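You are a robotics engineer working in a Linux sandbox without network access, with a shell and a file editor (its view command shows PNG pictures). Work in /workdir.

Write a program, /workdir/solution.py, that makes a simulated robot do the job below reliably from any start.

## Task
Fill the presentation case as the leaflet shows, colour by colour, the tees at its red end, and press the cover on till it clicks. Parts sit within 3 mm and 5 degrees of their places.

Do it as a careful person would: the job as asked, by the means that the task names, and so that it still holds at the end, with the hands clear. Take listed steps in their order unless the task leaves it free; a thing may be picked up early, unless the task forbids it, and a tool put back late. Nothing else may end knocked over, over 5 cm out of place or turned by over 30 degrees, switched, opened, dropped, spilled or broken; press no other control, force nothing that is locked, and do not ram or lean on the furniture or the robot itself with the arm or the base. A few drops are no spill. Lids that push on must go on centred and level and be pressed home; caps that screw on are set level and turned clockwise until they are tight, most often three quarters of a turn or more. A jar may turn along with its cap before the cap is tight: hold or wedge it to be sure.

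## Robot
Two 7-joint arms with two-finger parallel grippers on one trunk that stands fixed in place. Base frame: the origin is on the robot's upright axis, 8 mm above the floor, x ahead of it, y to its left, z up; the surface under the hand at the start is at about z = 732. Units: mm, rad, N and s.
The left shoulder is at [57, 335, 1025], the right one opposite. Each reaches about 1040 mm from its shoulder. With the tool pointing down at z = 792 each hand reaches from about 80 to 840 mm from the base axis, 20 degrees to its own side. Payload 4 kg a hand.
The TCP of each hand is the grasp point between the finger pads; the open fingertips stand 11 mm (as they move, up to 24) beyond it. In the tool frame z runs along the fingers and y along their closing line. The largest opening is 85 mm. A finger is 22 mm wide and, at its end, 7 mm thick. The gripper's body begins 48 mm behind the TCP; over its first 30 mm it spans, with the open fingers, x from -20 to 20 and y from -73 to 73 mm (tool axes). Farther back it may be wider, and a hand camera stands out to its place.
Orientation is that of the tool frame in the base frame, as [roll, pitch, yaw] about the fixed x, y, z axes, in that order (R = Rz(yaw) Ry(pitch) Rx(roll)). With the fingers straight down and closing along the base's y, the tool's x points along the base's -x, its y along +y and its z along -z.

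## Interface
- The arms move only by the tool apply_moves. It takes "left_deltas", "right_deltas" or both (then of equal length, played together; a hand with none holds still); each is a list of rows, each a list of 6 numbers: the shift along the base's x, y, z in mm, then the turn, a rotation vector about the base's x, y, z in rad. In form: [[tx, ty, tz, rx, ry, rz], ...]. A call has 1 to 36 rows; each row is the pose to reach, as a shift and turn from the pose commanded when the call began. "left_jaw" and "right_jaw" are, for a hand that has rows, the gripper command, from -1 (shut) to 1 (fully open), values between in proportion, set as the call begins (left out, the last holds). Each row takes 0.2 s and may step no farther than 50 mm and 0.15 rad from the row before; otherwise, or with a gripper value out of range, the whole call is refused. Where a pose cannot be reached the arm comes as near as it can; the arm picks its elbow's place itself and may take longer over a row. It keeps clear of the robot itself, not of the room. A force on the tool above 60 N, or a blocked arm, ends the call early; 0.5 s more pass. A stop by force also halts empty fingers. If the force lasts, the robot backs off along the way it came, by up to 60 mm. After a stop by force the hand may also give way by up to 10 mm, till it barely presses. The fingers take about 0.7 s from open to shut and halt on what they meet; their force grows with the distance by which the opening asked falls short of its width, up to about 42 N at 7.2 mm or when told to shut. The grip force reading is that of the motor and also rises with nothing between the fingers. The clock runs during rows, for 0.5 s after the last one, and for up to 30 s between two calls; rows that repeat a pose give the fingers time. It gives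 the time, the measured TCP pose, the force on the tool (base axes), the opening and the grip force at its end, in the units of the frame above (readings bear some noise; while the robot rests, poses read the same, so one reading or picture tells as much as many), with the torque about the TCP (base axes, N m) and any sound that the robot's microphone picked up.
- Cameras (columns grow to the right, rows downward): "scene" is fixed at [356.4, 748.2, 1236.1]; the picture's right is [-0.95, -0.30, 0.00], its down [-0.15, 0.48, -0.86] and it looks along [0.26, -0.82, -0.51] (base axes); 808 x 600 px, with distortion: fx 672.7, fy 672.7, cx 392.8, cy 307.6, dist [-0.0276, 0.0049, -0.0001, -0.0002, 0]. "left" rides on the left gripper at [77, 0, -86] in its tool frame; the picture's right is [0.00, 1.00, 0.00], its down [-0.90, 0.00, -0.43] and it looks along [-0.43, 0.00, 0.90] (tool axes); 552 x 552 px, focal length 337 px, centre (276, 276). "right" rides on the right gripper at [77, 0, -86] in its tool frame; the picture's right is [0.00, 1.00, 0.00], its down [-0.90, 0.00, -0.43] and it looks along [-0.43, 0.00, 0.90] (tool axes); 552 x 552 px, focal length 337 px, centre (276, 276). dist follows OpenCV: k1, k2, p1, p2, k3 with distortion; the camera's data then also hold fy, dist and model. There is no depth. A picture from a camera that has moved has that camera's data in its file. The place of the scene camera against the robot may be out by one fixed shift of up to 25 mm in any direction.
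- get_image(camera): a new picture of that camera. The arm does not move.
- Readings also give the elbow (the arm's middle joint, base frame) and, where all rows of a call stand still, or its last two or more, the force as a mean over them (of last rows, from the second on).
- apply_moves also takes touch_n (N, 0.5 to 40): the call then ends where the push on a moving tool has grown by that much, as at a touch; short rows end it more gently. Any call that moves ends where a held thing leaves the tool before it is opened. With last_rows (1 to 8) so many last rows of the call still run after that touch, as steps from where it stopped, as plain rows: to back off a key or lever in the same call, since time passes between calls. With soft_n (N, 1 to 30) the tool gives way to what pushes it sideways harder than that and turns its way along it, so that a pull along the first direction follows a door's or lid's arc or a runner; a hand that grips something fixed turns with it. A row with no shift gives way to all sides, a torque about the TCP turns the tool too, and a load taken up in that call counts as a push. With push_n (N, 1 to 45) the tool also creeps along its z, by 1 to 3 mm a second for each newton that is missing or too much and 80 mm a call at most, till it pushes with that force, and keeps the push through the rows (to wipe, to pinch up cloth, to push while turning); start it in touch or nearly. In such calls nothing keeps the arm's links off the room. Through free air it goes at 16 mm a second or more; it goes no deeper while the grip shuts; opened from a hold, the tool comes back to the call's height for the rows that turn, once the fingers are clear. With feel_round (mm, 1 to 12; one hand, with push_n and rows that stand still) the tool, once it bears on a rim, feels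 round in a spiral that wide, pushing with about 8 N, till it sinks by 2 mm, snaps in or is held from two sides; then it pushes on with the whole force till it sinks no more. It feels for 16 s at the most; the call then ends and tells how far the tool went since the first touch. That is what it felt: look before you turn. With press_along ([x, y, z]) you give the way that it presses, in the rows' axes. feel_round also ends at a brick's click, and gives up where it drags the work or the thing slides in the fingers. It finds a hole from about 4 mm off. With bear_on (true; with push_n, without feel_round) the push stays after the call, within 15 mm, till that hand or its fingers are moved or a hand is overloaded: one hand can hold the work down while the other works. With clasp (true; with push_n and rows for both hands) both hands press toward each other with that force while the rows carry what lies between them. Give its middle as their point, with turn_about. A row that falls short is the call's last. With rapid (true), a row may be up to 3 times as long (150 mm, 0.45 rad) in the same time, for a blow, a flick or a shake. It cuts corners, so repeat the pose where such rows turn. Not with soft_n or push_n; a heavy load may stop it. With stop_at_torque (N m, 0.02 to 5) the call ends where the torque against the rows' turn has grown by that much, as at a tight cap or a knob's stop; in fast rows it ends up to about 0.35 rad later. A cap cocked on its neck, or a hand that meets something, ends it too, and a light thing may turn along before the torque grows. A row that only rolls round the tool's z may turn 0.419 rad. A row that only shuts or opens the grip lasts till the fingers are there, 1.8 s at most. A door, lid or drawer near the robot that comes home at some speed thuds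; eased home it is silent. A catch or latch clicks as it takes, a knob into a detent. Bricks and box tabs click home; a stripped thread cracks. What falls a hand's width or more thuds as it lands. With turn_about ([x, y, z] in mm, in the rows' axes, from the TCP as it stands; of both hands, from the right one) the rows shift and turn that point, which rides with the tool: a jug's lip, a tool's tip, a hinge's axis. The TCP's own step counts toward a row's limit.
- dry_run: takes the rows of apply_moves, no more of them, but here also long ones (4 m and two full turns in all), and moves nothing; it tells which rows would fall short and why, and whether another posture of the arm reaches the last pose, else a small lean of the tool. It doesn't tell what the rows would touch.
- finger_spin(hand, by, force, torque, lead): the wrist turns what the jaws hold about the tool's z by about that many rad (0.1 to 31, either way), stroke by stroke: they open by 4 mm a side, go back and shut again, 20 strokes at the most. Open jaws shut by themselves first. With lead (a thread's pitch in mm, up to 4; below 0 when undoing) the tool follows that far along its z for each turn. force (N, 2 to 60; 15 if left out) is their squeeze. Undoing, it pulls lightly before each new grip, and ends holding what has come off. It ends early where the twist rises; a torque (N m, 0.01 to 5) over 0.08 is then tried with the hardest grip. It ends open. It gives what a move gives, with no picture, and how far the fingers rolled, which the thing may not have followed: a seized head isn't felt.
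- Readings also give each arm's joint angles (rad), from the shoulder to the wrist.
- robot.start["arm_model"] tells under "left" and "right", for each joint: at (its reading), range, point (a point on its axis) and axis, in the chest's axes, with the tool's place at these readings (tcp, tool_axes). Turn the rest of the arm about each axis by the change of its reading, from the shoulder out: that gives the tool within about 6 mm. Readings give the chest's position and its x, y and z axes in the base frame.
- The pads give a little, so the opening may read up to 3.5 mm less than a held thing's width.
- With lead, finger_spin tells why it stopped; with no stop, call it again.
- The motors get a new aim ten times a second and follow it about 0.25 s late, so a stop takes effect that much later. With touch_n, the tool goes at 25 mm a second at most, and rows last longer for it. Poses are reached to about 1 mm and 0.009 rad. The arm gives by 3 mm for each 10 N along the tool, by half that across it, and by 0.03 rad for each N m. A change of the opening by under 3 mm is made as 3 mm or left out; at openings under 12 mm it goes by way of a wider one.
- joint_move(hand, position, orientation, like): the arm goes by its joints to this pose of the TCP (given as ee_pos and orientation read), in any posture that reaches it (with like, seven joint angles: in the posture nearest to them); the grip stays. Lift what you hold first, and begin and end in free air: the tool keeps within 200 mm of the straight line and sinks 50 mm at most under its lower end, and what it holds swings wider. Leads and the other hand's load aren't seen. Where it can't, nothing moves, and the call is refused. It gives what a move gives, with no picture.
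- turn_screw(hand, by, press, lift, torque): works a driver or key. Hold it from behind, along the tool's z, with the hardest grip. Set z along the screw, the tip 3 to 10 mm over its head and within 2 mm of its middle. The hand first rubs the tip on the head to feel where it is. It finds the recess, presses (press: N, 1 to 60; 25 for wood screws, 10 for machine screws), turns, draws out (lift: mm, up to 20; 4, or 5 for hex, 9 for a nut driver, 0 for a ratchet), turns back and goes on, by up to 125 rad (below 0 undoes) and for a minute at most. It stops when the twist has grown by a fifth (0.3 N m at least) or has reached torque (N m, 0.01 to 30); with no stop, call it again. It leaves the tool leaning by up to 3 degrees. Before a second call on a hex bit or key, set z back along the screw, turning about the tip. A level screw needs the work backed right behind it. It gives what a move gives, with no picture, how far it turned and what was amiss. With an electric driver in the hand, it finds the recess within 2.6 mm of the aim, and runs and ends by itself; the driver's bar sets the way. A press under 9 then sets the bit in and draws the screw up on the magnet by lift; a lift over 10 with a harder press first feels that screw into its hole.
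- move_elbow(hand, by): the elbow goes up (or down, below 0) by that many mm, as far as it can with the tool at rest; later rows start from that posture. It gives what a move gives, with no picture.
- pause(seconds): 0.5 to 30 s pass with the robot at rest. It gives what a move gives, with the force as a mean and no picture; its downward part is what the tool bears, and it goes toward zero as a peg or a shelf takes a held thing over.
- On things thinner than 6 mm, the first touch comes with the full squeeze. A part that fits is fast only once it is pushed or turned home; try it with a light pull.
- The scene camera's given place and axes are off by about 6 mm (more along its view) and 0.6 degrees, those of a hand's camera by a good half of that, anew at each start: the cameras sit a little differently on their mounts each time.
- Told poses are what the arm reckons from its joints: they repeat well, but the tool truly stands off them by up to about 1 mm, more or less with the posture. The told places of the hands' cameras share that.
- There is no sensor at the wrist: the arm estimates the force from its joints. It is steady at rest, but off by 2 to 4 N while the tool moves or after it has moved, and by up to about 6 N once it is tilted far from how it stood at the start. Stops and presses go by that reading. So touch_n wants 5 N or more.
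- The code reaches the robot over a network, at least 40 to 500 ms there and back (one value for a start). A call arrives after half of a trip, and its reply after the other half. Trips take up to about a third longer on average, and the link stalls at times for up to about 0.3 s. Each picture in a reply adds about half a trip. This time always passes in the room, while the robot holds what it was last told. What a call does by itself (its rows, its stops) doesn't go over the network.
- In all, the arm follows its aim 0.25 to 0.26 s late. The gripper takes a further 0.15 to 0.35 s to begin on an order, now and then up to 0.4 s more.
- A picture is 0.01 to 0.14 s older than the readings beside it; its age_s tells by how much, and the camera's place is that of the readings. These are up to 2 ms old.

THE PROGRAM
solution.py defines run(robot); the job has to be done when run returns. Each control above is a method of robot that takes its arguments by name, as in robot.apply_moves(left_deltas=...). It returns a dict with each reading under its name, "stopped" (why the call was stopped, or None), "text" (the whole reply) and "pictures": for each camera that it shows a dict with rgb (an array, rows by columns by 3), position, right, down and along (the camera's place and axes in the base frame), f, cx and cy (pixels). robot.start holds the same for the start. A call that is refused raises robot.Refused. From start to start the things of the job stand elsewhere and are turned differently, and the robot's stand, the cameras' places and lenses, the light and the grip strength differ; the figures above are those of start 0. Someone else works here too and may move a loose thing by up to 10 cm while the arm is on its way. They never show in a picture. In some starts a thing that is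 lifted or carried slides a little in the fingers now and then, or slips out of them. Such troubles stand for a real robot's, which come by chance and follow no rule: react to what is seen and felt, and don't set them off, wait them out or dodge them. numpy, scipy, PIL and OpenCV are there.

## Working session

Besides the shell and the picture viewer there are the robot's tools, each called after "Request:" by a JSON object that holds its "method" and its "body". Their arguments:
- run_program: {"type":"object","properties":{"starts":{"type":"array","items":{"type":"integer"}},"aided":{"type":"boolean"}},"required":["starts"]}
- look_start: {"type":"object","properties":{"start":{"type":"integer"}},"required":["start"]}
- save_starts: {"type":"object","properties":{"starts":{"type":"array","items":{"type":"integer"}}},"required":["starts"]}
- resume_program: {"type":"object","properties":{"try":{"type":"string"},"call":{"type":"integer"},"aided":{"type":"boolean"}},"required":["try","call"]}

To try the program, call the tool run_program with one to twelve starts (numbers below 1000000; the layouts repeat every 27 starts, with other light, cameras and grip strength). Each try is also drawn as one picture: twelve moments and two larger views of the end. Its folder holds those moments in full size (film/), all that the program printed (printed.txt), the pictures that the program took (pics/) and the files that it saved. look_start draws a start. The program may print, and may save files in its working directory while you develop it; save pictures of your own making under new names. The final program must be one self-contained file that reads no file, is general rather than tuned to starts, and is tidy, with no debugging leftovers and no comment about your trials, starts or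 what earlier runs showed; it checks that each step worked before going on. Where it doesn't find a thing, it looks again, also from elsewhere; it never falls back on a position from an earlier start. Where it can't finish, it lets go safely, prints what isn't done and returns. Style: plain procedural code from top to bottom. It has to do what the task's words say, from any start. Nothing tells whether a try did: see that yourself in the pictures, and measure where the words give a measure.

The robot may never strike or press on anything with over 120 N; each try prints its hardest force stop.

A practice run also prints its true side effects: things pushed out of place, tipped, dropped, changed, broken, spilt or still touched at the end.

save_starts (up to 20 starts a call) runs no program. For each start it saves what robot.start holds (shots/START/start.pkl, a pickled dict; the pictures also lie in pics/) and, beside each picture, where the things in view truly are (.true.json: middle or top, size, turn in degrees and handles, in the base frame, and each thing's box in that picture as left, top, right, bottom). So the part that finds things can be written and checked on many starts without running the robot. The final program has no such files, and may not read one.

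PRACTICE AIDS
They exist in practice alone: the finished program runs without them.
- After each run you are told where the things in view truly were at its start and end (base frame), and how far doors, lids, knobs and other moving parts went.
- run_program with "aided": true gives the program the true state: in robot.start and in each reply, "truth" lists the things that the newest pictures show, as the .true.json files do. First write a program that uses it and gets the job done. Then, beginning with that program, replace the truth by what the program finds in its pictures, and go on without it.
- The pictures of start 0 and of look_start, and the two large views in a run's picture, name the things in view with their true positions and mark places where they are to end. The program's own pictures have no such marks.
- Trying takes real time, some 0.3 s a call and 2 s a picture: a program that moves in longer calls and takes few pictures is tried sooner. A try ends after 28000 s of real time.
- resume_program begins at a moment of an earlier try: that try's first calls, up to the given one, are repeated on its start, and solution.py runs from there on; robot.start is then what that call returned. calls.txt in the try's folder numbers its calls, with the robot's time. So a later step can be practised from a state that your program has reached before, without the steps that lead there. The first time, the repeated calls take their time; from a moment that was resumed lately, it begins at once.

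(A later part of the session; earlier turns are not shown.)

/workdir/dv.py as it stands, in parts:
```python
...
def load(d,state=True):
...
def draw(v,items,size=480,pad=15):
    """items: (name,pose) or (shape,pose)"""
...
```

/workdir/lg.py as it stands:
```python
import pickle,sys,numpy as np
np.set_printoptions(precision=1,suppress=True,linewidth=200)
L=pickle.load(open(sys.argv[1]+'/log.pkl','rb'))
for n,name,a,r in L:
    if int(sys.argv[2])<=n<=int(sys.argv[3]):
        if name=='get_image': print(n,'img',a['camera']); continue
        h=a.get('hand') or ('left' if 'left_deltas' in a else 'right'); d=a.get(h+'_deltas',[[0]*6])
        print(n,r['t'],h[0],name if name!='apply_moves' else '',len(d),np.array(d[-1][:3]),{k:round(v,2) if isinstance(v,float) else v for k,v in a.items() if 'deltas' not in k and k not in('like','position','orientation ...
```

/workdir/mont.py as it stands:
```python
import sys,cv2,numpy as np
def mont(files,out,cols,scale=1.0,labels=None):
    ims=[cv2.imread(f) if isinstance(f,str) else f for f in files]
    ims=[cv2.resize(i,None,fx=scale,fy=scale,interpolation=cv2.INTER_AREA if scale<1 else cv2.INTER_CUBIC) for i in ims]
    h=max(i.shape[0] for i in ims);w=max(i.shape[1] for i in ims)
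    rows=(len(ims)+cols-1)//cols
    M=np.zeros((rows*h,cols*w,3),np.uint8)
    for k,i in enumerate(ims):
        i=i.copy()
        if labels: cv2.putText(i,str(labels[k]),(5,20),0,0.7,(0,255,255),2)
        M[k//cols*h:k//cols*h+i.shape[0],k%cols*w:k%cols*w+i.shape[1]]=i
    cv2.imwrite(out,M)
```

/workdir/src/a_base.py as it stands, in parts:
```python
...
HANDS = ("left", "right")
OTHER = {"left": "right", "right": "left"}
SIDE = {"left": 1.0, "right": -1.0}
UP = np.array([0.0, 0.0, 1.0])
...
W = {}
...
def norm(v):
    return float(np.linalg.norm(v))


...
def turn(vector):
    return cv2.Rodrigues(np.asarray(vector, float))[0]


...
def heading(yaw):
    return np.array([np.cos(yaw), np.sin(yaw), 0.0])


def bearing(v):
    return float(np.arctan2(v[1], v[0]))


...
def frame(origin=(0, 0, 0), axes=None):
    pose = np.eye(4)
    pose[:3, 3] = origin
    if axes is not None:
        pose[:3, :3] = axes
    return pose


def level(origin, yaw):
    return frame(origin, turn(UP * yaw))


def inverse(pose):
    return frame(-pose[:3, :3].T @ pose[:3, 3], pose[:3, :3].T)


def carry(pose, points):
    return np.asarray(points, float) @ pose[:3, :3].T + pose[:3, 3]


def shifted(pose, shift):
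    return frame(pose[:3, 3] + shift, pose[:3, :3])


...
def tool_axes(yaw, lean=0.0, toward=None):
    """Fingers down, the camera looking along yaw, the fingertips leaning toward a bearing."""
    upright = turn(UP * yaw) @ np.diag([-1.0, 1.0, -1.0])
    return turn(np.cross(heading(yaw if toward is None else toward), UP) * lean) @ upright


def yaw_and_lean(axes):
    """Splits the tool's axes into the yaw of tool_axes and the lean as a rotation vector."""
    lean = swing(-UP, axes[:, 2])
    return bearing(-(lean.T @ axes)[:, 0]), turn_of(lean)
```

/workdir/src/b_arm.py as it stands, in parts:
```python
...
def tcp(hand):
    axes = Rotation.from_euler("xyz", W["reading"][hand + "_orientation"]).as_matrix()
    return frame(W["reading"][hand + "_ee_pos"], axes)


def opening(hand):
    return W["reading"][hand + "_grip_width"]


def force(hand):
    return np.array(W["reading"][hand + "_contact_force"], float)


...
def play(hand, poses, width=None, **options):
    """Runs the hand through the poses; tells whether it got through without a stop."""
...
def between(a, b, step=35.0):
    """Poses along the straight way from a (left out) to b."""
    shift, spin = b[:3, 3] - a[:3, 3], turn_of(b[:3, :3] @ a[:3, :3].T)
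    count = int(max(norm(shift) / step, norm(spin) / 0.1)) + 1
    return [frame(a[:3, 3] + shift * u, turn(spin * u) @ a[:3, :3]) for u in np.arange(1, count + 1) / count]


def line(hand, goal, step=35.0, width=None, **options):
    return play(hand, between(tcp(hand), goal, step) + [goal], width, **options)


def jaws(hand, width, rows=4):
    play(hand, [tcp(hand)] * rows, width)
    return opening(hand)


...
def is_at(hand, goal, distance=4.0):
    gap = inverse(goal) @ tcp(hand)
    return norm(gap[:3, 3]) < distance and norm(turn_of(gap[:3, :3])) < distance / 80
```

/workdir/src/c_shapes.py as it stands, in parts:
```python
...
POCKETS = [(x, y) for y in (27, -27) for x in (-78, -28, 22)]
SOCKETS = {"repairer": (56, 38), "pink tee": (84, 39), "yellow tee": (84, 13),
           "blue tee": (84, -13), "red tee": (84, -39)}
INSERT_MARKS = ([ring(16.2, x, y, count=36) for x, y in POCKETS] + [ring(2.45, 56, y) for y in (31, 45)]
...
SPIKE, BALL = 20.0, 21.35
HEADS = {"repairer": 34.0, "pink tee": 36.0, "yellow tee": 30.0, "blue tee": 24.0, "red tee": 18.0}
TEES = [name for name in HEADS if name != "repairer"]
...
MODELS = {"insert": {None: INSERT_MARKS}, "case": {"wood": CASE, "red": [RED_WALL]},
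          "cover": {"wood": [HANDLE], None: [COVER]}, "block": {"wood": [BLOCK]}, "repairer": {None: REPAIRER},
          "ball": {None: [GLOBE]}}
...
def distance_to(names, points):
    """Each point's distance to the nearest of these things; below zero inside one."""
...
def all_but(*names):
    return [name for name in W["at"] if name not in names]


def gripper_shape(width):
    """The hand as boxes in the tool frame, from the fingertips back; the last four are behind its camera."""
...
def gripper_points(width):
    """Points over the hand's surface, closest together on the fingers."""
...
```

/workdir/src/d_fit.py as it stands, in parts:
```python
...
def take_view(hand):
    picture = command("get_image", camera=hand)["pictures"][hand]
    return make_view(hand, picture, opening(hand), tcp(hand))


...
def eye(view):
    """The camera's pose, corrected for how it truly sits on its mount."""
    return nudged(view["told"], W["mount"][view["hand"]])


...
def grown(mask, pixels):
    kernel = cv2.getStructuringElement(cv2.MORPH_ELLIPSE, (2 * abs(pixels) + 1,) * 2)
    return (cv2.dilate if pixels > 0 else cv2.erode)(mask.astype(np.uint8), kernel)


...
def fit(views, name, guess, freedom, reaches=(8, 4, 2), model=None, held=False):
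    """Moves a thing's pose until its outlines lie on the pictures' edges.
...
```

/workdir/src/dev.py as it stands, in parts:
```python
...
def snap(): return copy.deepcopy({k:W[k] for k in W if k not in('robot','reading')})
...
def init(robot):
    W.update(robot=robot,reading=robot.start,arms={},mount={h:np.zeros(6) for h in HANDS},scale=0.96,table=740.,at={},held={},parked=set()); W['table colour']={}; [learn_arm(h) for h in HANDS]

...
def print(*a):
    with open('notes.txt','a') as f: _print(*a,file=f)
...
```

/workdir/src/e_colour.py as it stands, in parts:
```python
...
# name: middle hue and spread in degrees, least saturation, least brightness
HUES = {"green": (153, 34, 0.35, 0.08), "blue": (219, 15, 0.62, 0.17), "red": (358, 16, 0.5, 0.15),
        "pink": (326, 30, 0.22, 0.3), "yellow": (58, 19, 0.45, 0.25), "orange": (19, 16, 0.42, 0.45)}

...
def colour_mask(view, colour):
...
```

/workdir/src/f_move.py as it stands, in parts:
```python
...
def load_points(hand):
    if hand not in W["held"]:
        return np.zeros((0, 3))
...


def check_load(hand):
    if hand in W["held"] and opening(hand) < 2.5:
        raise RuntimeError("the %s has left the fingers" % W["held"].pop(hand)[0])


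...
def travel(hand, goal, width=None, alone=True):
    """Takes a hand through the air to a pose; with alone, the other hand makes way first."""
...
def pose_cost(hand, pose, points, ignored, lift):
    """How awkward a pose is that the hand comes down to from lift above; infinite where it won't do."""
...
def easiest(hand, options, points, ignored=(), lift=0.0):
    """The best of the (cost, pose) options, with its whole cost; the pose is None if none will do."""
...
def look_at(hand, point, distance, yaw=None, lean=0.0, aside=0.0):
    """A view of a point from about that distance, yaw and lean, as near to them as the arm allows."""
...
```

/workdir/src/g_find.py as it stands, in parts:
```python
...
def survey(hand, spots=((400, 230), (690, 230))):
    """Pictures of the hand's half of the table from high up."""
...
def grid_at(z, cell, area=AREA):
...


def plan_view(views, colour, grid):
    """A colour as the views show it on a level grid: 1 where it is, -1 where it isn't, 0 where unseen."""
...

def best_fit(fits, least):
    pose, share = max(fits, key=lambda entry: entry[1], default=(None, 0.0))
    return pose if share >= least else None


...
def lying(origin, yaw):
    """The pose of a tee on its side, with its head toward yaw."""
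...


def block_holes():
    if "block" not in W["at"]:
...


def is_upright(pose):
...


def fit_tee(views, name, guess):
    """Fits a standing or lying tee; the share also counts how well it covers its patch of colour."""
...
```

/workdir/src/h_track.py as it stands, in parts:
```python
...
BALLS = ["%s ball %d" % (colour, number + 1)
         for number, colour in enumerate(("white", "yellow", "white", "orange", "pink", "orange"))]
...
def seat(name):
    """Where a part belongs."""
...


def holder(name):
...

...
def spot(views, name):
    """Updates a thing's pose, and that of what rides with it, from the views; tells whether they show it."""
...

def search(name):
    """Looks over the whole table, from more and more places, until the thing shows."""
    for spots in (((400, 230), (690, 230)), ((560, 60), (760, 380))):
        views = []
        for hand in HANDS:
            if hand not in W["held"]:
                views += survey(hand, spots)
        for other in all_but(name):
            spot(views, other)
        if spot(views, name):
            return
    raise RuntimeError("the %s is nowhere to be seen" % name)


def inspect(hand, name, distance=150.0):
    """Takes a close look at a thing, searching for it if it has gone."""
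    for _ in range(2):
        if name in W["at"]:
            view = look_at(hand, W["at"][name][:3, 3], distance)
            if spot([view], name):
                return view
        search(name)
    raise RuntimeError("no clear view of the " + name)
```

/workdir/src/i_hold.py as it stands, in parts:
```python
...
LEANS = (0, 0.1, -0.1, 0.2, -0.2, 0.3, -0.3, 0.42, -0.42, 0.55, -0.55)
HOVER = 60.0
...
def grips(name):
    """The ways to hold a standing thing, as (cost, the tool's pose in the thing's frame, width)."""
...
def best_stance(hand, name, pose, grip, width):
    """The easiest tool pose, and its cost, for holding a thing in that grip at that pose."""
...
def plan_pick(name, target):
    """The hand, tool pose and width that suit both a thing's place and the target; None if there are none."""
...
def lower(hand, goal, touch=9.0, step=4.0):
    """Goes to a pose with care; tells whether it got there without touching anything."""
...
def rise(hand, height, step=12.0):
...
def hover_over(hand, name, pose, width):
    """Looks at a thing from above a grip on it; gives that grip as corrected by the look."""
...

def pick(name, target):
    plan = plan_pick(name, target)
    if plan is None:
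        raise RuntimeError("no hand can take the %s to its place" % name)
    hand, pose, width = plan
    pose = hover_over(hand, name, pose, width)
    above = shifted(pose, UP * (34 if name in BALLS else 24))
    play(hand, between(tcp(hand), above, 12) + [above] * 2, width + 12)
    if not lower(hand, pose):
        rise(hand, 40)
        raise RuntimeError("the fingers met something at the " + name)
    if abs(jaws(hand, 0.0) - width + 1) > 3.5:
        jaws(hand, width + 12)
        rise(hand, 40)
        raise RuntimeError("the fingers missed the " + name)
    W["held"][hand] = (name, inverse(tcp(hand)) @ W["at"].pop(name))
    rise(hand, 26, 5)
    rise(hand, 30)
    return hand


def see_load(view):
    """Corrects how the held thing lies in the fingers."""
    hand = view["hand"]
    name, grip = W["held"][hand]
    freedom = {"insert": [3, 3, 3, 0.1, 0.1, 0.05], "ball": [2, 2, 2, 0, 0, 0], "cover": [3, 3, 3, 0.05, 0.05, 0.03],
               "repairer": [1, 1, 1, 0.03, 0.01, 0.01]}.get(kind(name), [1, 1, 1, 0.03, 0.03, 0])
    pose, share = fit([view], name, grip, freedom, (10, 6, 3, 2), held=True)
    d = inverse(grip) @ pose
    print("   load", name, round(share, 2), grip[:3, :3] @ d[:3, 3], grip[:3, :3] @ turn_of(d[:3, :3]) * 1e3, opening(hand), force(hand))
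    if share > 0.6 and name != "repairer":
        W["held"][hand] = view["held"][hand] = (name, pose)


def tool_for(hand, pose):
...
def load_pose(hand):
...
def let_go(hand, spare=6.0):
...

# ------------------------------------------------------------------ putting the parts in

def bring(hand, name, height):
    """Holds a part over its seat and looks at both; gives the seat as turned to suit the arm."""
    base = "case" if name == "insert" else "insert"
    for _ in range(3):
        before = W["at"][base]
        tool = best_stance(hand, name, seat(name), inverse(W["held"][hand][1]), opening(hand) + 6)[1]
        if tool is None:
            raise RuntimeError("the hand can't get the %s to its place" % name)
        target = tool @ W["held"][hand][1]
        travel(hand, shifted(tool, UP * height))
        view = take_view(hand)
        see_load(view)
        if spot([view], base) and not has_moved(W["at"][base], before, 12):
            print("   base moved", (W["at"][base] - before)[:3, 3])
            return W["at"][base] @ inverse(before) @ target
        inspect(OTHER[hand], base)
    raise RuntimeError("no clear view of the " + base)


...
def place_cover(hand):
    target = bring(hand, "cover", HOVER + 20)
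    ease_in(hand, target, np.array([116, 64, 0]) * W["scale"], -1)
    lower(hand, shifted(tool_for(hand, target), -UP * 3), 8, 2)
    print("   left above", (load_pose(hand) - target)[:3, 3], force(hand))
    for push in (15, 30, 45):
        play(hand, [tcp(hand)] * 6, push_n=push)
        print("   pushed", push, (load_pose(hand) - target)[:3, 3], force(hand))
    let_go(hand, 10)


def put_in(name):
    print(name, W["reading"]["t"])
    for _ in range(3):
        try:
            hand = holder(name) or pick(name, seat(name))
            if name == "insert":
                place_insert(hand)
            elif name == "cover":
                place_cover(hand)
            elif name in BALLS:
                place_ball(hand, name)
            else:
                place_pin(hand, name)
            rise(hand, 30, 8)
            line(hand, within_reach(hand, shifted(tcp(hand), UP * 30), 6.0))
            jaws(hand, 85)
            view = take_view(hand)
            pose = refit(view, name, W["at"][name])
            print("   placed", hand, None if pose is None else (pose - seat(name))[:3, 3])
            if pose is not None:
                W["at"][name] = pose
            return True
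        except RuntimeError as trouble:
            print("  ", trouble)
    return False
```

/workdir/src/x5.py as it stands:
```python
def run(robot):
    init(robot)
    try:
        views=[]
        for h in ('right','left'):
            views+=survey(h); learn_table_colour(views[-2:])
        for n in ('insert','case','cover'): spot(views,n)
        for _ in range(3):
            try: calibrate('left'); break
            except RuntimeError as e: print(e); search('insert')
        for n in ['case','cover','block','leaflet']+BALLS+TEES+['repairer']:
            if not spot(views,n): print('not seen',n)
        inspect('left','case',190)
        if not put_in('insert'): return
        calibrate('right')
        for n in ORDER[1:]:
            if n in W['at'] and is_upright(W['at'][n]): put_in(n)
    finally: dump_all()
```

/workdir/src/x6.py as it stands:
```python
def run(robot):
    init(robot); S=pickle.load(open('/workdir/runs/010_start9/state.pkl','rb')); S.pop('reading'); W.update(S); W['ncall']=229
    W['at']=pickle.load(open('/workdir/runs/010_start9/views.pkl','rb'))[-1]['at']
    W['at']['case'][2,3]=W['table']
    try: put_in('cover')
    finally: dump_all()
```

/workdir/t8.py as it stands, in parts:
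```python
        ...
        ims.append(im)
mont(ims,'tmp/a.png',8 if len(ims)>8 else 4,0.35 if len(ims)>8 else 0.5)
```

```bash
cd /workdir && cat runs/012*/notes.txt; python3 lg.py runs/012_start9 226 300
```

```text
cover 388.6
   load cover 0.7 [-3.01  0.47  0.35] [-3.33  7.73  0.56] 12.9 [ 0.   0.4 -1.8]
   base moved [-0.63 -0.52 -0.39]
   ease True [-0.2 -0.1 -0.9] [ 0.1  -0.24  0.09]
   ease True [-0.2 -0.3 -1.7] [ 0.31 -0.37  0.69]
   ease True [3.  1.  3.4] [1.36 0.63 1.5 ]
   ease True [ 1.2 -0.3  0.8] [-0.67 -0.2  -2.1 ]
   left above [-1.41  0.11  0.39] [-0.2  0.2  4.1]
   pushed 15 [-1.18  0.5   0.19] [-0.4 -1.2 12.5]
  [246] ['heard: snap']
   pushed 30 [-0.01  0.05 -1.19] [-4.9 -4.6 28. ]
   pushed 45 [ 0.67  0.25 -1.26] [-10.4  -8.5  42. ]
   placed right [ 0.84  0.49 -0.76]
230 391.3 r  10 [  16.4 -321.8   36.2] {'right_jaw': 1.0} [562.1, -234.0, 895.4] F [1.6, 1.4, 0.8] w 85.1 0.1 
231 img right
232 393.2 r  6 [ -0.7   2.1 -37.8] {'right_jaw': -0.44} [560.9, -230.7, 857.5] F [-0.8, -0.7, 2.9] w 23.6 0.0 
233 395.2 r  7 [  0.5  -1.2 -23.9] {'touch_n': 9.0} [561.5, -232.7, 833.8] F [-1.5, 0.9, 2.7] w 23.6 0.1 
234 397.1 r  4 [0. 0. 0.] {'right_jaw': -1.0} [561.5, -232.6, 833.8] F [-2.4, 1.0, 2.8] w 12.9 43.0 
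235 399.1 r  7 [ 0.  0. 26.] {} [561.3, -232.3, 860.0] F [-0.2, 0.1, -3.3] w 12.9 42.8 
236 400.4 r  4 [ 0.  0. 30.] {} [561.8, -232.2, 890.2] F [-0.2, 0.2, -4.5] w 12.9 42.0 
237 403.8 r  13 [ 56.6 272.2  36. ] {} [618.1, 40.2, 925.6] F [0.0, 0.4, -1.8] w 12.9 42.8 
238 img right
239 405.8 r  6 [  3.8   7.4 -47.5] {} [621.8, 47.7, 878.1] F [-0.4, -0.3, -1.4] w 12.9 42.8 
240 407.8 r  7 [  0.1  -0.1 -11.5] {'touch_n': 8} [622.0, 47.4, 866.7] F [-0.2, -0.1, -0.9] w 12.9 42.6 
241 409.3 r  5 [-5.5 -3.6 -0.1] {'touch_n': 14} [616.8, 43.4, 867.3] F [-0.2, -0.3, -1.7] w 12.9 42.8 
242 411.3 r  7 [-4.5 -4.7 -9.4] {'touch_n': 12} [613.7, 39.3, 859.4] F [3.0, 1.0, 3.4] w 12.9 42.6 
243 412.6 r  4 [ 0.4  0.6 -4.5] {'touch_n': 12} [613.4, 39.7, 852.8] F [1.2, -0.3, 0.8] w 12.9 42.8 
244 414.4 r  6 [ 0.7  0.2 -9.6] {'touch_n': 8} [613.8, 40.1, 846.6] F [-0.2, 0.2, 4.1] w 12.9 42.9 
245 416.1 r  6 [0. 0. 0.] {'push_n': 15} [614.0, 40.3, 846.4] F [-0.4, -1.2, 12.5] w 12.9 43.0 
246 417.9 r  6 [0. 0. 0.] {'push_n': 30} [614.3, 39.8, 845.0] F [-4.9, -4.6, 28.0] w 12.9 43.1 
247 419.6 r  6 [0. 0. 0.] {'push_n': 45} [614.3, 40.0, 844.9] F [-10.4, -8.5, 42.0] w 12.9 42.7 
248 422.2 r  4 [0. 0. 0.] {'right_jaw': -0.46} [614.4, 40.1, 845.0] F [-0.2, 0.6, 1.0] w 23.2 0.0 
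249 424.3 r  5 [ 0.  0. 30.] {} [613.6, 39.7, 842.8] F [0.0, 0.5, 0.4] w 22.8 0.1 
250 425.2 r  2 [ 0.  0. 30.] {} [613.6, 40.0, 872.8] F [-0.9, 0.6, 0.5] w 22.8 0.1 
251 427.4 r  4 [0. 0. 0.] {'right_jaw': 1.0} [613.5, 39.9, 873.1] F [-0.5, 0.6, 0.1] w 84.7 0.1 
252 img right
```

```bash
cd /workdir && cat > t9.py <<'EOF'
from dv import *
vs=load('runs/010_start9'); ims=[]
A=vs[11]['rec']['at']; W['at']=A
m=W['mount']['right'].copy(); W['mount']['right']=np.zeros(6)
ims.append(draw(vs[1],[(n,A[n]) for n in ['block','pink tee','red tee','yellow tee','repairer']]+[('blue tee',h) for h in block_holes()[1::2]],400))
print([fit_tee([vs[1]],'blue tee',h)[1] for h in block_holes()])
ims.append(cv2.resize(colour_mask(vs[1],'blue')*255,(400,400))[...,None].repeat(3,2))
W['mount']['right']=m
for v in vs:
    if v['held'] and 'ball' not in list(v['held'].values())[0][0]:
        n,g=list(v['held'].values())[0]; W['at']=v['rec']['at']
        ims.append(draw(v,[(n,v['tool']@g)],400,40))
vs=load('runs/012_start9')
ims.append(draw(vs[0],[('cover',vs[1]['tool']@vs[1]['held']['right'][1]@np.eye(4))],400,600) if 0 else draw(vs[0],[('cover',pickle.load(open('runs/012_start9/snap.pkl','rb'))[232]['at']['cover'])],400,600))
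ims.append(draw(vs[1],[('cover',vs[1]['tool']@pickle.load(open('runs/012_start9/snap.pkl','rb'))[239]['held']['right'][1])],400,600))
ims.append(draw(vs[2],[('cover',W['at']['cover'])],400,600))
mont(ims,'tmp/a.png',5,0.85)
EOF
python3 t9.py
```

```text
[np.float64(0.0), np.float64(0.42424242424242425), np.float64(0.0), np.float64(0.0), np.float64(0.0)]
```

View /workdir/tmp/a.png

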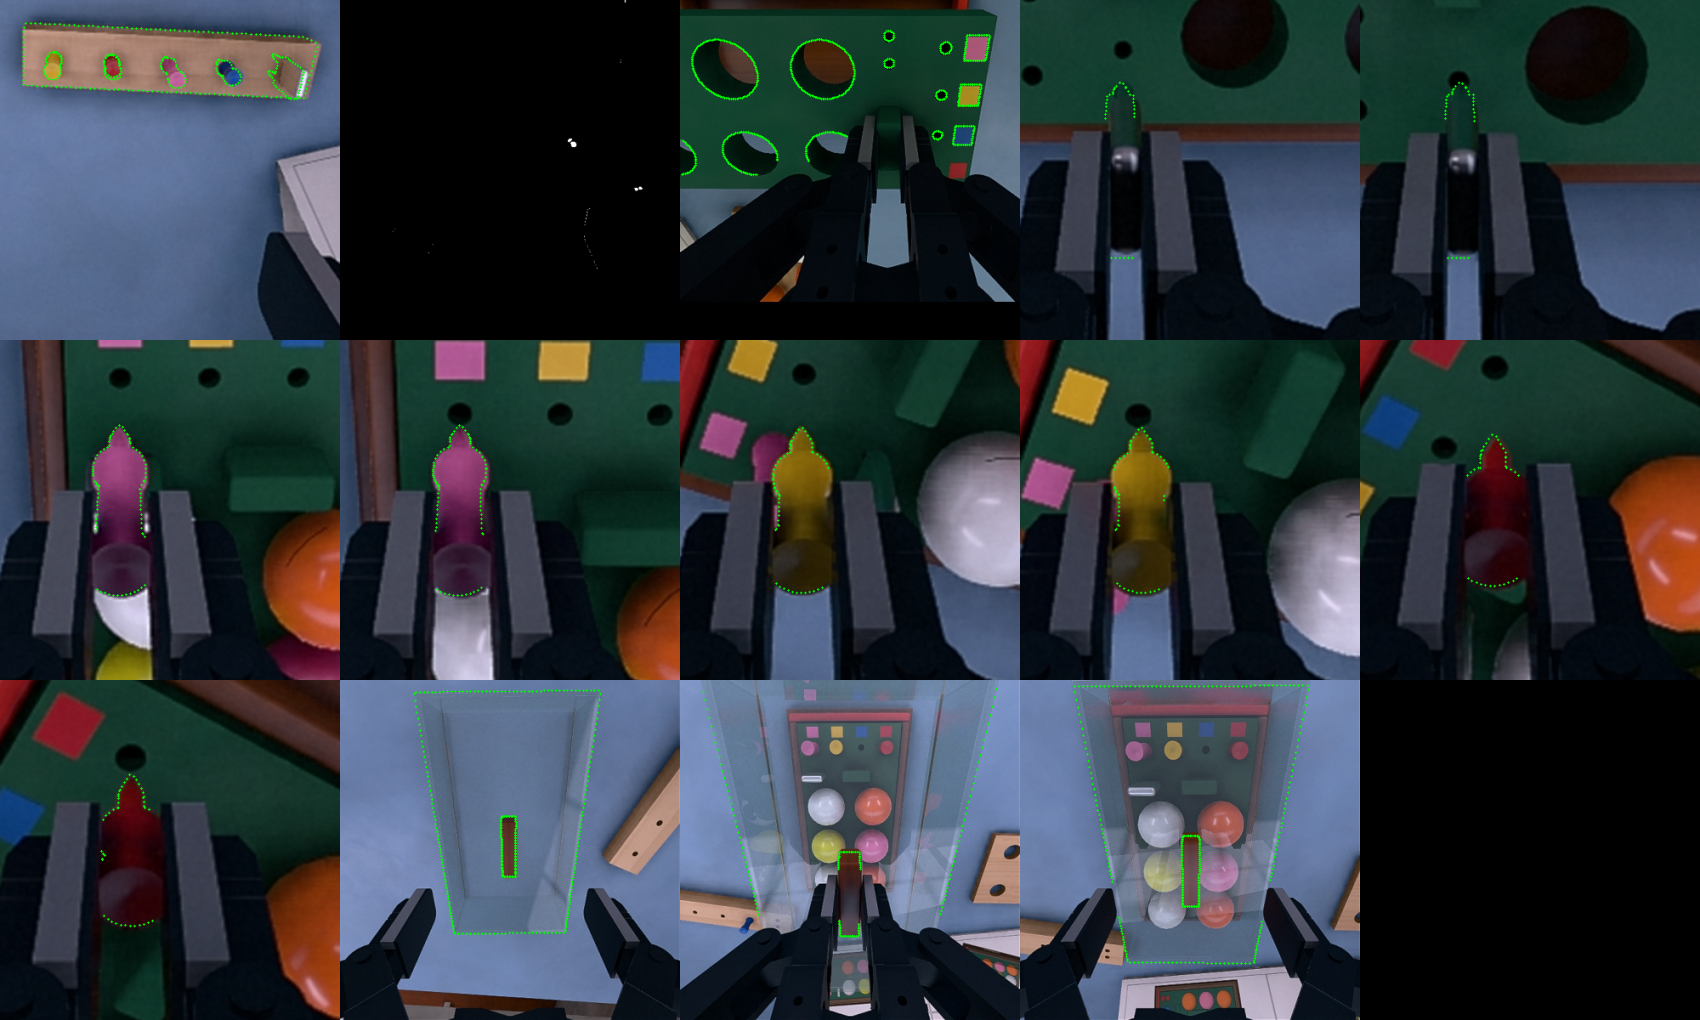

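```bash
cd /workdir && python3 - <<'EOF'
p='/workdir/src/e_colour.py'; s=open(p).read()
s=s.replace('''"blue": (219, 15, 0.62, 0.17), "red": (358, 16, 0.5, 0.15),
        "pink": (326, 30, 0.22, 0.3), "yellow": (58, 19, 0.45, 0.25),''','''"blue": (219, 15, 0.62, 0.1), "red": (356, 18, 0.5, 0.1),
        "pink": (326, 30, 0.22, 0.15), "yellow": (58, 19, 0.45, 0.15),''')
open(p,'w').write(s)

p='/workdir/src/g_find.py'; s=open(p).read()
s=s.replace('''def best_fit(''','''def map_room(views):
    """Notes for each cell of the table how far it is from anything that isn't bare table."""
    bare = grown(grown(plan_view(views, "table", grid_at(W["table"], 5.0)) > 0, 1), -1)
    W["room"] = 5.0 * cv2.distanceTransform(np.pad(bare, 1), cv2.DIST_L2, 5)[1:-1, 1:-1]


def free_spots(near, count=6):
    """Spots of bare table with room around them, those near a point first."""
    grid = grid_at(W["table"], 5.0)
    room = np.minimum(W["room"], distance_to(W["at"], grid + UP * 5))
    merit = np.minimum(room, 110) - 0.15 * np.linalg.norm(grid[..., :2] - near, axis=2)
    spots = []
    for _ in range(count):
        spots.append(grid[np.unravel_index(np.argmax(merit), merit.shape)])
        merit[np.linalg.norm(grid - spots[-1], axis=2) < 70] = -np.inf
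    return spots


def best_fit(''')
open(p,'w').write(s)

p='/workdir/src/f_move.py'; s=open(p).read()
s=s.replace('''    if hand in W["held"] and opening(hand) < 2.5:
        raise RuntimeError("the %s has left the fingers" % W["held"].pop(hand)[0])
''','''    if hand in W["held"] and (opening(hand) < 1.0 or "left the tool" in (W["reading"].get("stopped") or "")):
        name, _ = W["held"].pop(hand)
        W["lost"][name] = np.r_[tcp(hand)[:2, 3], W["table"]]
        raise RuntimeError("the %s has left the fingers" % name)
''')
open(p,'w').write(s)
p='/workdir/src/dev.py'; s=open(p).read()
s=s.replace("W['table colour']={};","W['table colour']={};W['lost']={};")
open(p,'w').write(s)

p='/workdir/src/h_track.py'; s=open(p).read()
a=s.index('def search('); b=s.index('def inspect(')
s=s[:a]+'''def nearest_hand(point):
    """The empty hand whose shoulder is nearest to a point."""
    return min(HANDS, key=lambda hand: norm(point - W["arms"][hand]["shoulder"]) + 1000 * (hand in W["held"]))


def look_around(name, point):
    """Looks for a thing near a point, from two opposite sides so that nothing hides it."""
    hand = nearest_hand(point)
    for yaw, distance in ((1.3, 230), (-1.8, 170)):
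        view = look_at(hand, point - 60 * heading(yaw * SIDE[hand]), distance, yaw * SIDE[hand])
        if name in HEADS:
            spot([view], "block")
        if spot([view], name):
            return True
    return False


def search(name):
    """Looks for a thing where it was last, and then all over the table from more and more places."""
    last = W["lost"].pop(name, W["at"][name][:3, 3] if name in W["at"] else None)
    if last is not None and look_around(name, last):
        return
    if name in HEADS and "block" in W["at"] and look_around(name, W["at"]["block"][:3, 3]):
        return
    for spots in (((400, 230), (690, 230)), ((540, 40), (740, 380))):
        views = [view for hand in HANDS if hand not in W["held"] for view in survey(hand, spots)]
        for other in all_but(name):
            spot(views, other)
        if spot(views, name):
            return
    raise RuntimeError("the %s is nowhere to be seen" % name)


'''+s[b:]
open(p,'w').write(s)

p='/workdir/src/i_hold.py'; s=open(p).read()
a=s.index('def pick('); b=s.index('def see_load')
s=s[:a]+'''def close_on(hand, name, width):
    """Shuts the fingers; tells whether they hold something of the right width."""
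    if not max(width - 4.5, 1.0) < jaws(hand, 0.0) < width + 2.5:
        jaws(hand, width + 12)
        return False
    W["held"][hand] = (name, inverse(tcp(hand)) @ W["at"].pop(name))
    return True


def pick(name, plan):
    if plan is None:
        raise RuntimeError("no hand can get at the " + name)
    hand, pose, width = plan
    pose = hover_over(hand, name, pose, width)
    above = shifted(pose, UP * (34 if name in BALLS else 26))
    play(hand, between(tcp(hand), above, 12) + [above] * 2, width + 12)
    if is_upright(W["at"][name]):
        lower(hand, pose)
    else:
        lower(hand, shifted(pose, -UP * 5), 6.0, 2.0)
    print("   at grip", hand, (tcp(hand) - pose)[:3, 3], force(hand), norm(yaw_and_lean(pose[:3, :3])[1]))
    if not (is_at(hand, pose, 3.0) and close_on(hand, name, width)):
        rise(hand, 40)
        raise RuntimeError("the fingers missed the " + name)
    rise(hand, 26, 5)
    rise(hand, 30)
    return hand


'''+s[b:]
s=s.replace('''    if share > 0.6 and name != "repairer":''','''    if share > 0.5 and name != "repairer":''')
s=s.replace('''# ------------------------------------------------------------------ putting''','''# ------------------------------------------------------------------ tees that lie on their side

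def lying_grips(name, pose, endwise):
    """(cost, tool pose) for each way to hold a lying tee across its spike, or end to end; and the width."""
    along, width = np.array(((HEADS[name] - SPIKE) / 2, HEADS[name] + SPIKE) if endwise else (-14, 5)) * W["scale"]
    point = carry(pose, [0, 0, along])
    tips = np.concatenate(gripper_shape(width)[:2] + gripper_shape(width + 12)[:2])
    options = []
    for flip, lean, roll in itertools.product((0, np.pi), LEANS, (0,) if endwise else (0, 0.08, -0.08, 0.16, -0.16)):
        yaw = bearing(pose[:3, 2]) + flip + endwise * np.pi / 2
        axes = turn(heading(yaw) * roll) @ tool_axes(yaw, lean)
        middle = point - (not endwise) * pose[:3, 2] * 8 * abs(lean)
        lowest = (tips @ axes[2]).min() + 5.6 * W["scale"]
        options.append((2 * abs(lean) + 6 * abs(roll), frame(middle - axes[:, 2] * lowest / axes[2, 2], axes)))
    return options, width


def plan_lying(name, endwise):
    options, width = lying_grips(name, W["at"][name], endwise)
    (_, pose), hand = min(((easiest(hand, options, gripper_points(width + 12), [name], HOVER), hand) for hand in HANDS),
                          key=lambda entry: entry[0][0])
    return None if pose is None else (hand, pose, width)


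def set_down(hand, rest):
    """Puts the held thing on a free spot of the table, turned as suits the arm; rest is its pose on a level at z = 0."""
    name = W["held"][hand][0]
    spots = free_spots([520, 150 * SIDE[hand]])
    options = [(0.3 * rank, tool_for(hand, level(place, yaw) @ rest))
               for rank, place in enumerate(spots) for yaw in np.arange(12) * np.pi / 6]
    pose = easiest(hand, options, np.r_[gripper_points(opening(hand) + 12), load_points(hand)], (), HOVER)[1]
    if pose is None:
        raise RuntimeError("no room to put down the " + name)
    travel(hand, shifted(pose, UP * 25))
    lower(hand, shifted(pose, -UP * 8), 6.0, 2.0)
    check_load(hand)
    let_go(hand, 10)
    rise(hand, HOVER)


def plan_handover(giver, name):
    """Where the giver shows the tee, head up toward the other hand, and that hand's grip in the tee's frame."""
    taker = OTHER[giver]
    rated = [(cost + best_stance(taker, name, seat(name), grip, width + 6)[0], grip, width)
             for cost, grip, width in grips(name)]
    cost, grip, width = min(rated, key=lambda entry: entry[0])
    if cost == np.inf:
        raise RuntimeError("the %s hand can't get the %s to its place" % (taker, name))
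    points = gripper_points(40.0)[::3]
    best, plan = np.inf, None
    for (rank, place), height, aside, tilt in itertools.product(
            enumerate(free_spots([480, 0])), (75, 105, 140), (0, 0.4, -0.4), (0.785, 0.6, 0.97)):
        cost = 0.15 * rank + height / 150 + abs(aside) / 2 + abs(tilt - 0.785)
        shown = level(place + UP * height, SIDE[taker] * np.pi / 2 + aside) @ frame(axes=turn([0, tilt, 0]))
        if cost < best:
            cost += pose_cost(giver, tool_for(giver, shown), points, (), 0.0)
        for spin in (0, np.pi) * bool(cost < best):
            hold = level((0, 0, 0), spin) @ grip
            camera_inside = (shown @ hold)[2, 0] > 0
            total = cost + 0.3 * camera_inside + max(pose_cost(taker, shown @ hold @ frame(-UP * back), points, (), 0.0)
                                                     for back in (0, 80))
            if total < best:
                best, plan = total, (shown, hold, width)
    if plan is None:
        raise RuntimeError("no room to pass the %s from hand to hand" % name)
    return plan


def hand_over(giver, name):
    """Passes a tee that is held by its spike to the other hand, which takes it by the head."""
    taker = OTHER[giver]
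    shown, hold, width = plan_handover(giver, name)
    travel(giver, tool_for(giver, shown))
    see_load(take_view(giver))
    travel(taker, load_pose(giver) @ hold @ frame(-UP * 90), 45.0, alone=False)
    line(taker, load_pose(giver) @ hold @ frame(-UP * 35), 15)
    check_load(giver)
    (colour, shape), = MODELS[name].items()
    seen, share = fit([take_view(taker)], name, load_pose(giver), [1, 1, 1, 0.01, 0.01, 0], (10, 5, 2), {colour: shape[2:]})
    print("   handover", shown[:3, 3], share, (inverse(load_pose(giver)) @ seen)[:3, 3])
    pose = seen @ hold
    play(taker, between(tcp(taker), pose @ frame(-UP * 16), 6) * 1, width + 12)
    if share > 0.5 and lower(taker, pose, 8.0, 3.0):
        W["at"][name] = seen
        if close_on(taker, name, width):
            del W["held"][giver]
            jaws(giver, 22.0)
        W["at"].pop(name, None)
    for hand in (taker, giver):
        line(hand, tcp(hand) @ frame(-UP * 80), 12)
        check_load(hand)
    if holder(name) != taker:
        raise RuntimeError("the %s hand didn't get the %s" % (taker, name))
    return taker


def fetch(name):
    """Gets a part into a hand that can put it in its place; gives that hand."""
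    if not holder(name):
        if name not in W["at"]:
            search(name)
        if is_upright(W["at"][name]):
            return pick(name, plan_pick(name, seat(name)))
        if plan_lying(name, False) is None:
            set_down(pick(name, plan_lying(name, True)), lying(UP * 6 * W["scale"], 0.0))
        pick(name, plan_lying(name, False))
    hand = holder(name)
    return hand_over(hand, name) if name in TEES and opening(hand) < 7 else hand


# ------------------------------------------------------------------ putting''')
s=s.replace('hand = holder(name) or pick(name, seat(name))','hand = fetch(name)')
s=s.replace('''    for push in (15, 30, 45):
        play(hand, [tcp(hand)] * 6, push_n=push)
''','''    for push in (38,):
        lower(hand, shifted(tcp(hand), -UP * 18), push, 1.2)
''')
s=s.replace('for _ in range(3):\n        try:','for _ in range(5):\n        try:')
open(p,'w').write(s)
p='/workdir/src/x5.py'; s=open(p).read()
s=s.replace("            if n in W['at'] and is_upright(W['at'][n]): put_in(n)","            put_in(n)").replace("        inspect('left'","        map_room(views)\n        inspect('left'")
open(p,'w').write(s)
EOF
sh b.sh x5
```

```text
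(no output)
```

Request:
{"method": "run_program", "body": {"starts": [0,4], "aided": true}}

```text
start 0: the program ran to its end; ended at 789 s after 396 calls; force stops 0; side effects: gc cover is still touched; picture: runs/013_start0/film.png
truly, at the start (base frame, mm): presentation case middle [502.0, -27.0, 747.0], turned -76.0 degrees; green insert middle [507.0, 278.0, 752.0], turned -84.0 degrees; white lake ball middle [734.0, 282.0, 759.0], turned 87.0 degrees; yellow lake ball middle [657.0, 328.0, 759.0], turned 86.0 degrees; white lake ball middle [689.0, 205.0, 759.0], turned 87.0 degrees; orange lake ball middle [673.0, 266.0, 759.0], turned 87.0 degrees; pink lake ball middle [750.0, 220.0, 759.0], turned 84.0 degrees; orange lake ball middle [718.0, 344.0, 759.0], turned 89.0 degrees; pitch mark repairer middle [739.0, -124.0, 762.0], turned -78.0 degrees; red castle tee middle [672.0, -226.0, 738.0], turned 151.0 degrees; blue castle tee middle [679.0, -167.0, 738.0], turned -112.0 degrees; yellow castle tee middle [775.0, -292.0, 760.0], turned -78.0 degrees; pink castle tee middle [758.0, -209.0, 763.0], turned -78.0 degrees; clear cover middle [497.0, -330.0, 776.0], turned -121.0 degrees; ball rest middle [703.0, 274.0, 737.0], turned -76.0 degrees
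truly, at the end (base frame, mm): presentation case middle [503.0, -29.0, 747.0], turned -76.0 degrees; green insert middle [503.0, -29.0, 764.0], turned -76.0 degrees; white lake ball middle [534.0, -43.0, 778.0], turned 110.0 degrees; yellow lake ball middle [522.0, 4.0, 778.0], turned 39.0 degrees; white lake ball middle [511.0, 51.0, 778.0], turned 100.0 degrees; orange lake ball middle [460.0, 38.0, 778.0], turned 150.0 degrees; pink lake ball middle [472.0, -9.0, 778.0], turned 27.0 degrees; orange lake ball middle [483.0, -56.0, 778.0], turned 63.0 degrees; pitch mark repairer middle [552.0, -72.0, 772.0], turned -76.0 degrees; red castle tee middle [487.0, -116.0, 764.0], turned 104.0 degrees; blue castle tee middle [511.0, -111.0, 767.0], turned 147.0 degrees; yellow castle tee middle [535.0, -105.0, 770.0], turned -166.0 degrees; pink castle tee middle [560.0, -98.0, 773.0], turned -37.0 degrees; clear cover middle [400.0, -499.0, 941.0], turned -77.0 degrees; tee block middle [758.0, -209.0, 744.0], turned -78.0 degrees; ball rest middle [703.0, 274.0, 737.0], turned -76.0 degrees

start 4: the program ran to its end; ended at 641 s after 327 calls; force stops 0; side effects: none; picture: runs/013_start4/film.png
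truly, at the start (base frame, mm): presentation case middle [521.0, -55.0, 761.0], turned -119.0 degrees; green insert middle [475.0, 174.0, 767.0], turned -7.0 degrees; white lake ball middle [786.0, 200.0, 774.0], turned 69.0 degrees; yellow lake ball middle [722.0, 271.0, 774.0], turned 70.0 degrees; white lake ball middle [715.0, 136.0, 774.0], turned 68.0 degrees; orange lake ball middle [719.0, 203.0, 774.0], turned 69.0 degrees; pink lake ball middle [782.0, 132.0, 774.0], turned 70.0 degrees; orange lake ball middle [789.0, 267.0, 774.0], turned 68.0 degrees; pitch mark repairer middle [720.0, -216.0, 777.0], turned -95.0 degrees; red castle tee middle [751.0, -303.0, 752.0], turned 7.0 degrees; blue castle tee middle [732.0, -155.0, 752.0], turned 0.0 degrees; yellow castle tee middle [706.0, -394.0, 775.0], turned -95.0 degrees; pink castle tee middle [713.0, -306.0, 778.0], turned -95.0 degrees; clear cover middle [541.0, -362.0, 792.0], turned -67.0 degrees; tee block middle [713.0, -305.0, 758.0], turned -95.0 degrees; ball rest middle [752.0, 202.0, 751.0], turned -93.0 degrees
truly, at the end (base frame, mm): presentation case middle [520.0, -57.0, 761.0], turned -118.0 degrees; green insert middle [519.0, -57.0, 779.0], turned -118.0 degrees; white lake ball middle [533.0, -89.0, 794.0], turned 22.0 degrees; yellow lake ball middle [556.0, -45.0, 794.0], turned 23.0 degrees; white lake ball middle [580.0, -1.0, 794.0], turned 31.0 degrees; orange lake ball middle [532.0, 24.0, 794.0], turned 51.0 degrees; pink lake ball middle [509.0, -20.0, 794.0], turned 152.0 degrees; orange lake ball middle [485.0, -64.0, 794.0], turned -49.0 degrees; pitch mark repairer middle [524.0, -123.0, 789.0], turned -119.0 degrees; red castle tee middle [751.0, -303.0,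 752.0], turned 7.0 degrees; blue castle tee middle [732.0, -155.0, 752.0], turned 0.0 degrees; yellow castle tee middle [491.0, -138.0, 785.0], turned -18.0 degrees; pink castle tee middle [513.0, -149.0, 788.0], turned -50.0 degrees; clear cover middle [505.0, -34.0, 819.0], turned -120.0 degrees; tee block middle [713.0, -306.0, 758.0], turned -95.0 degrees; ball rest middle [752.0, 201.0, 751.0], turned -93.0 degrees
```

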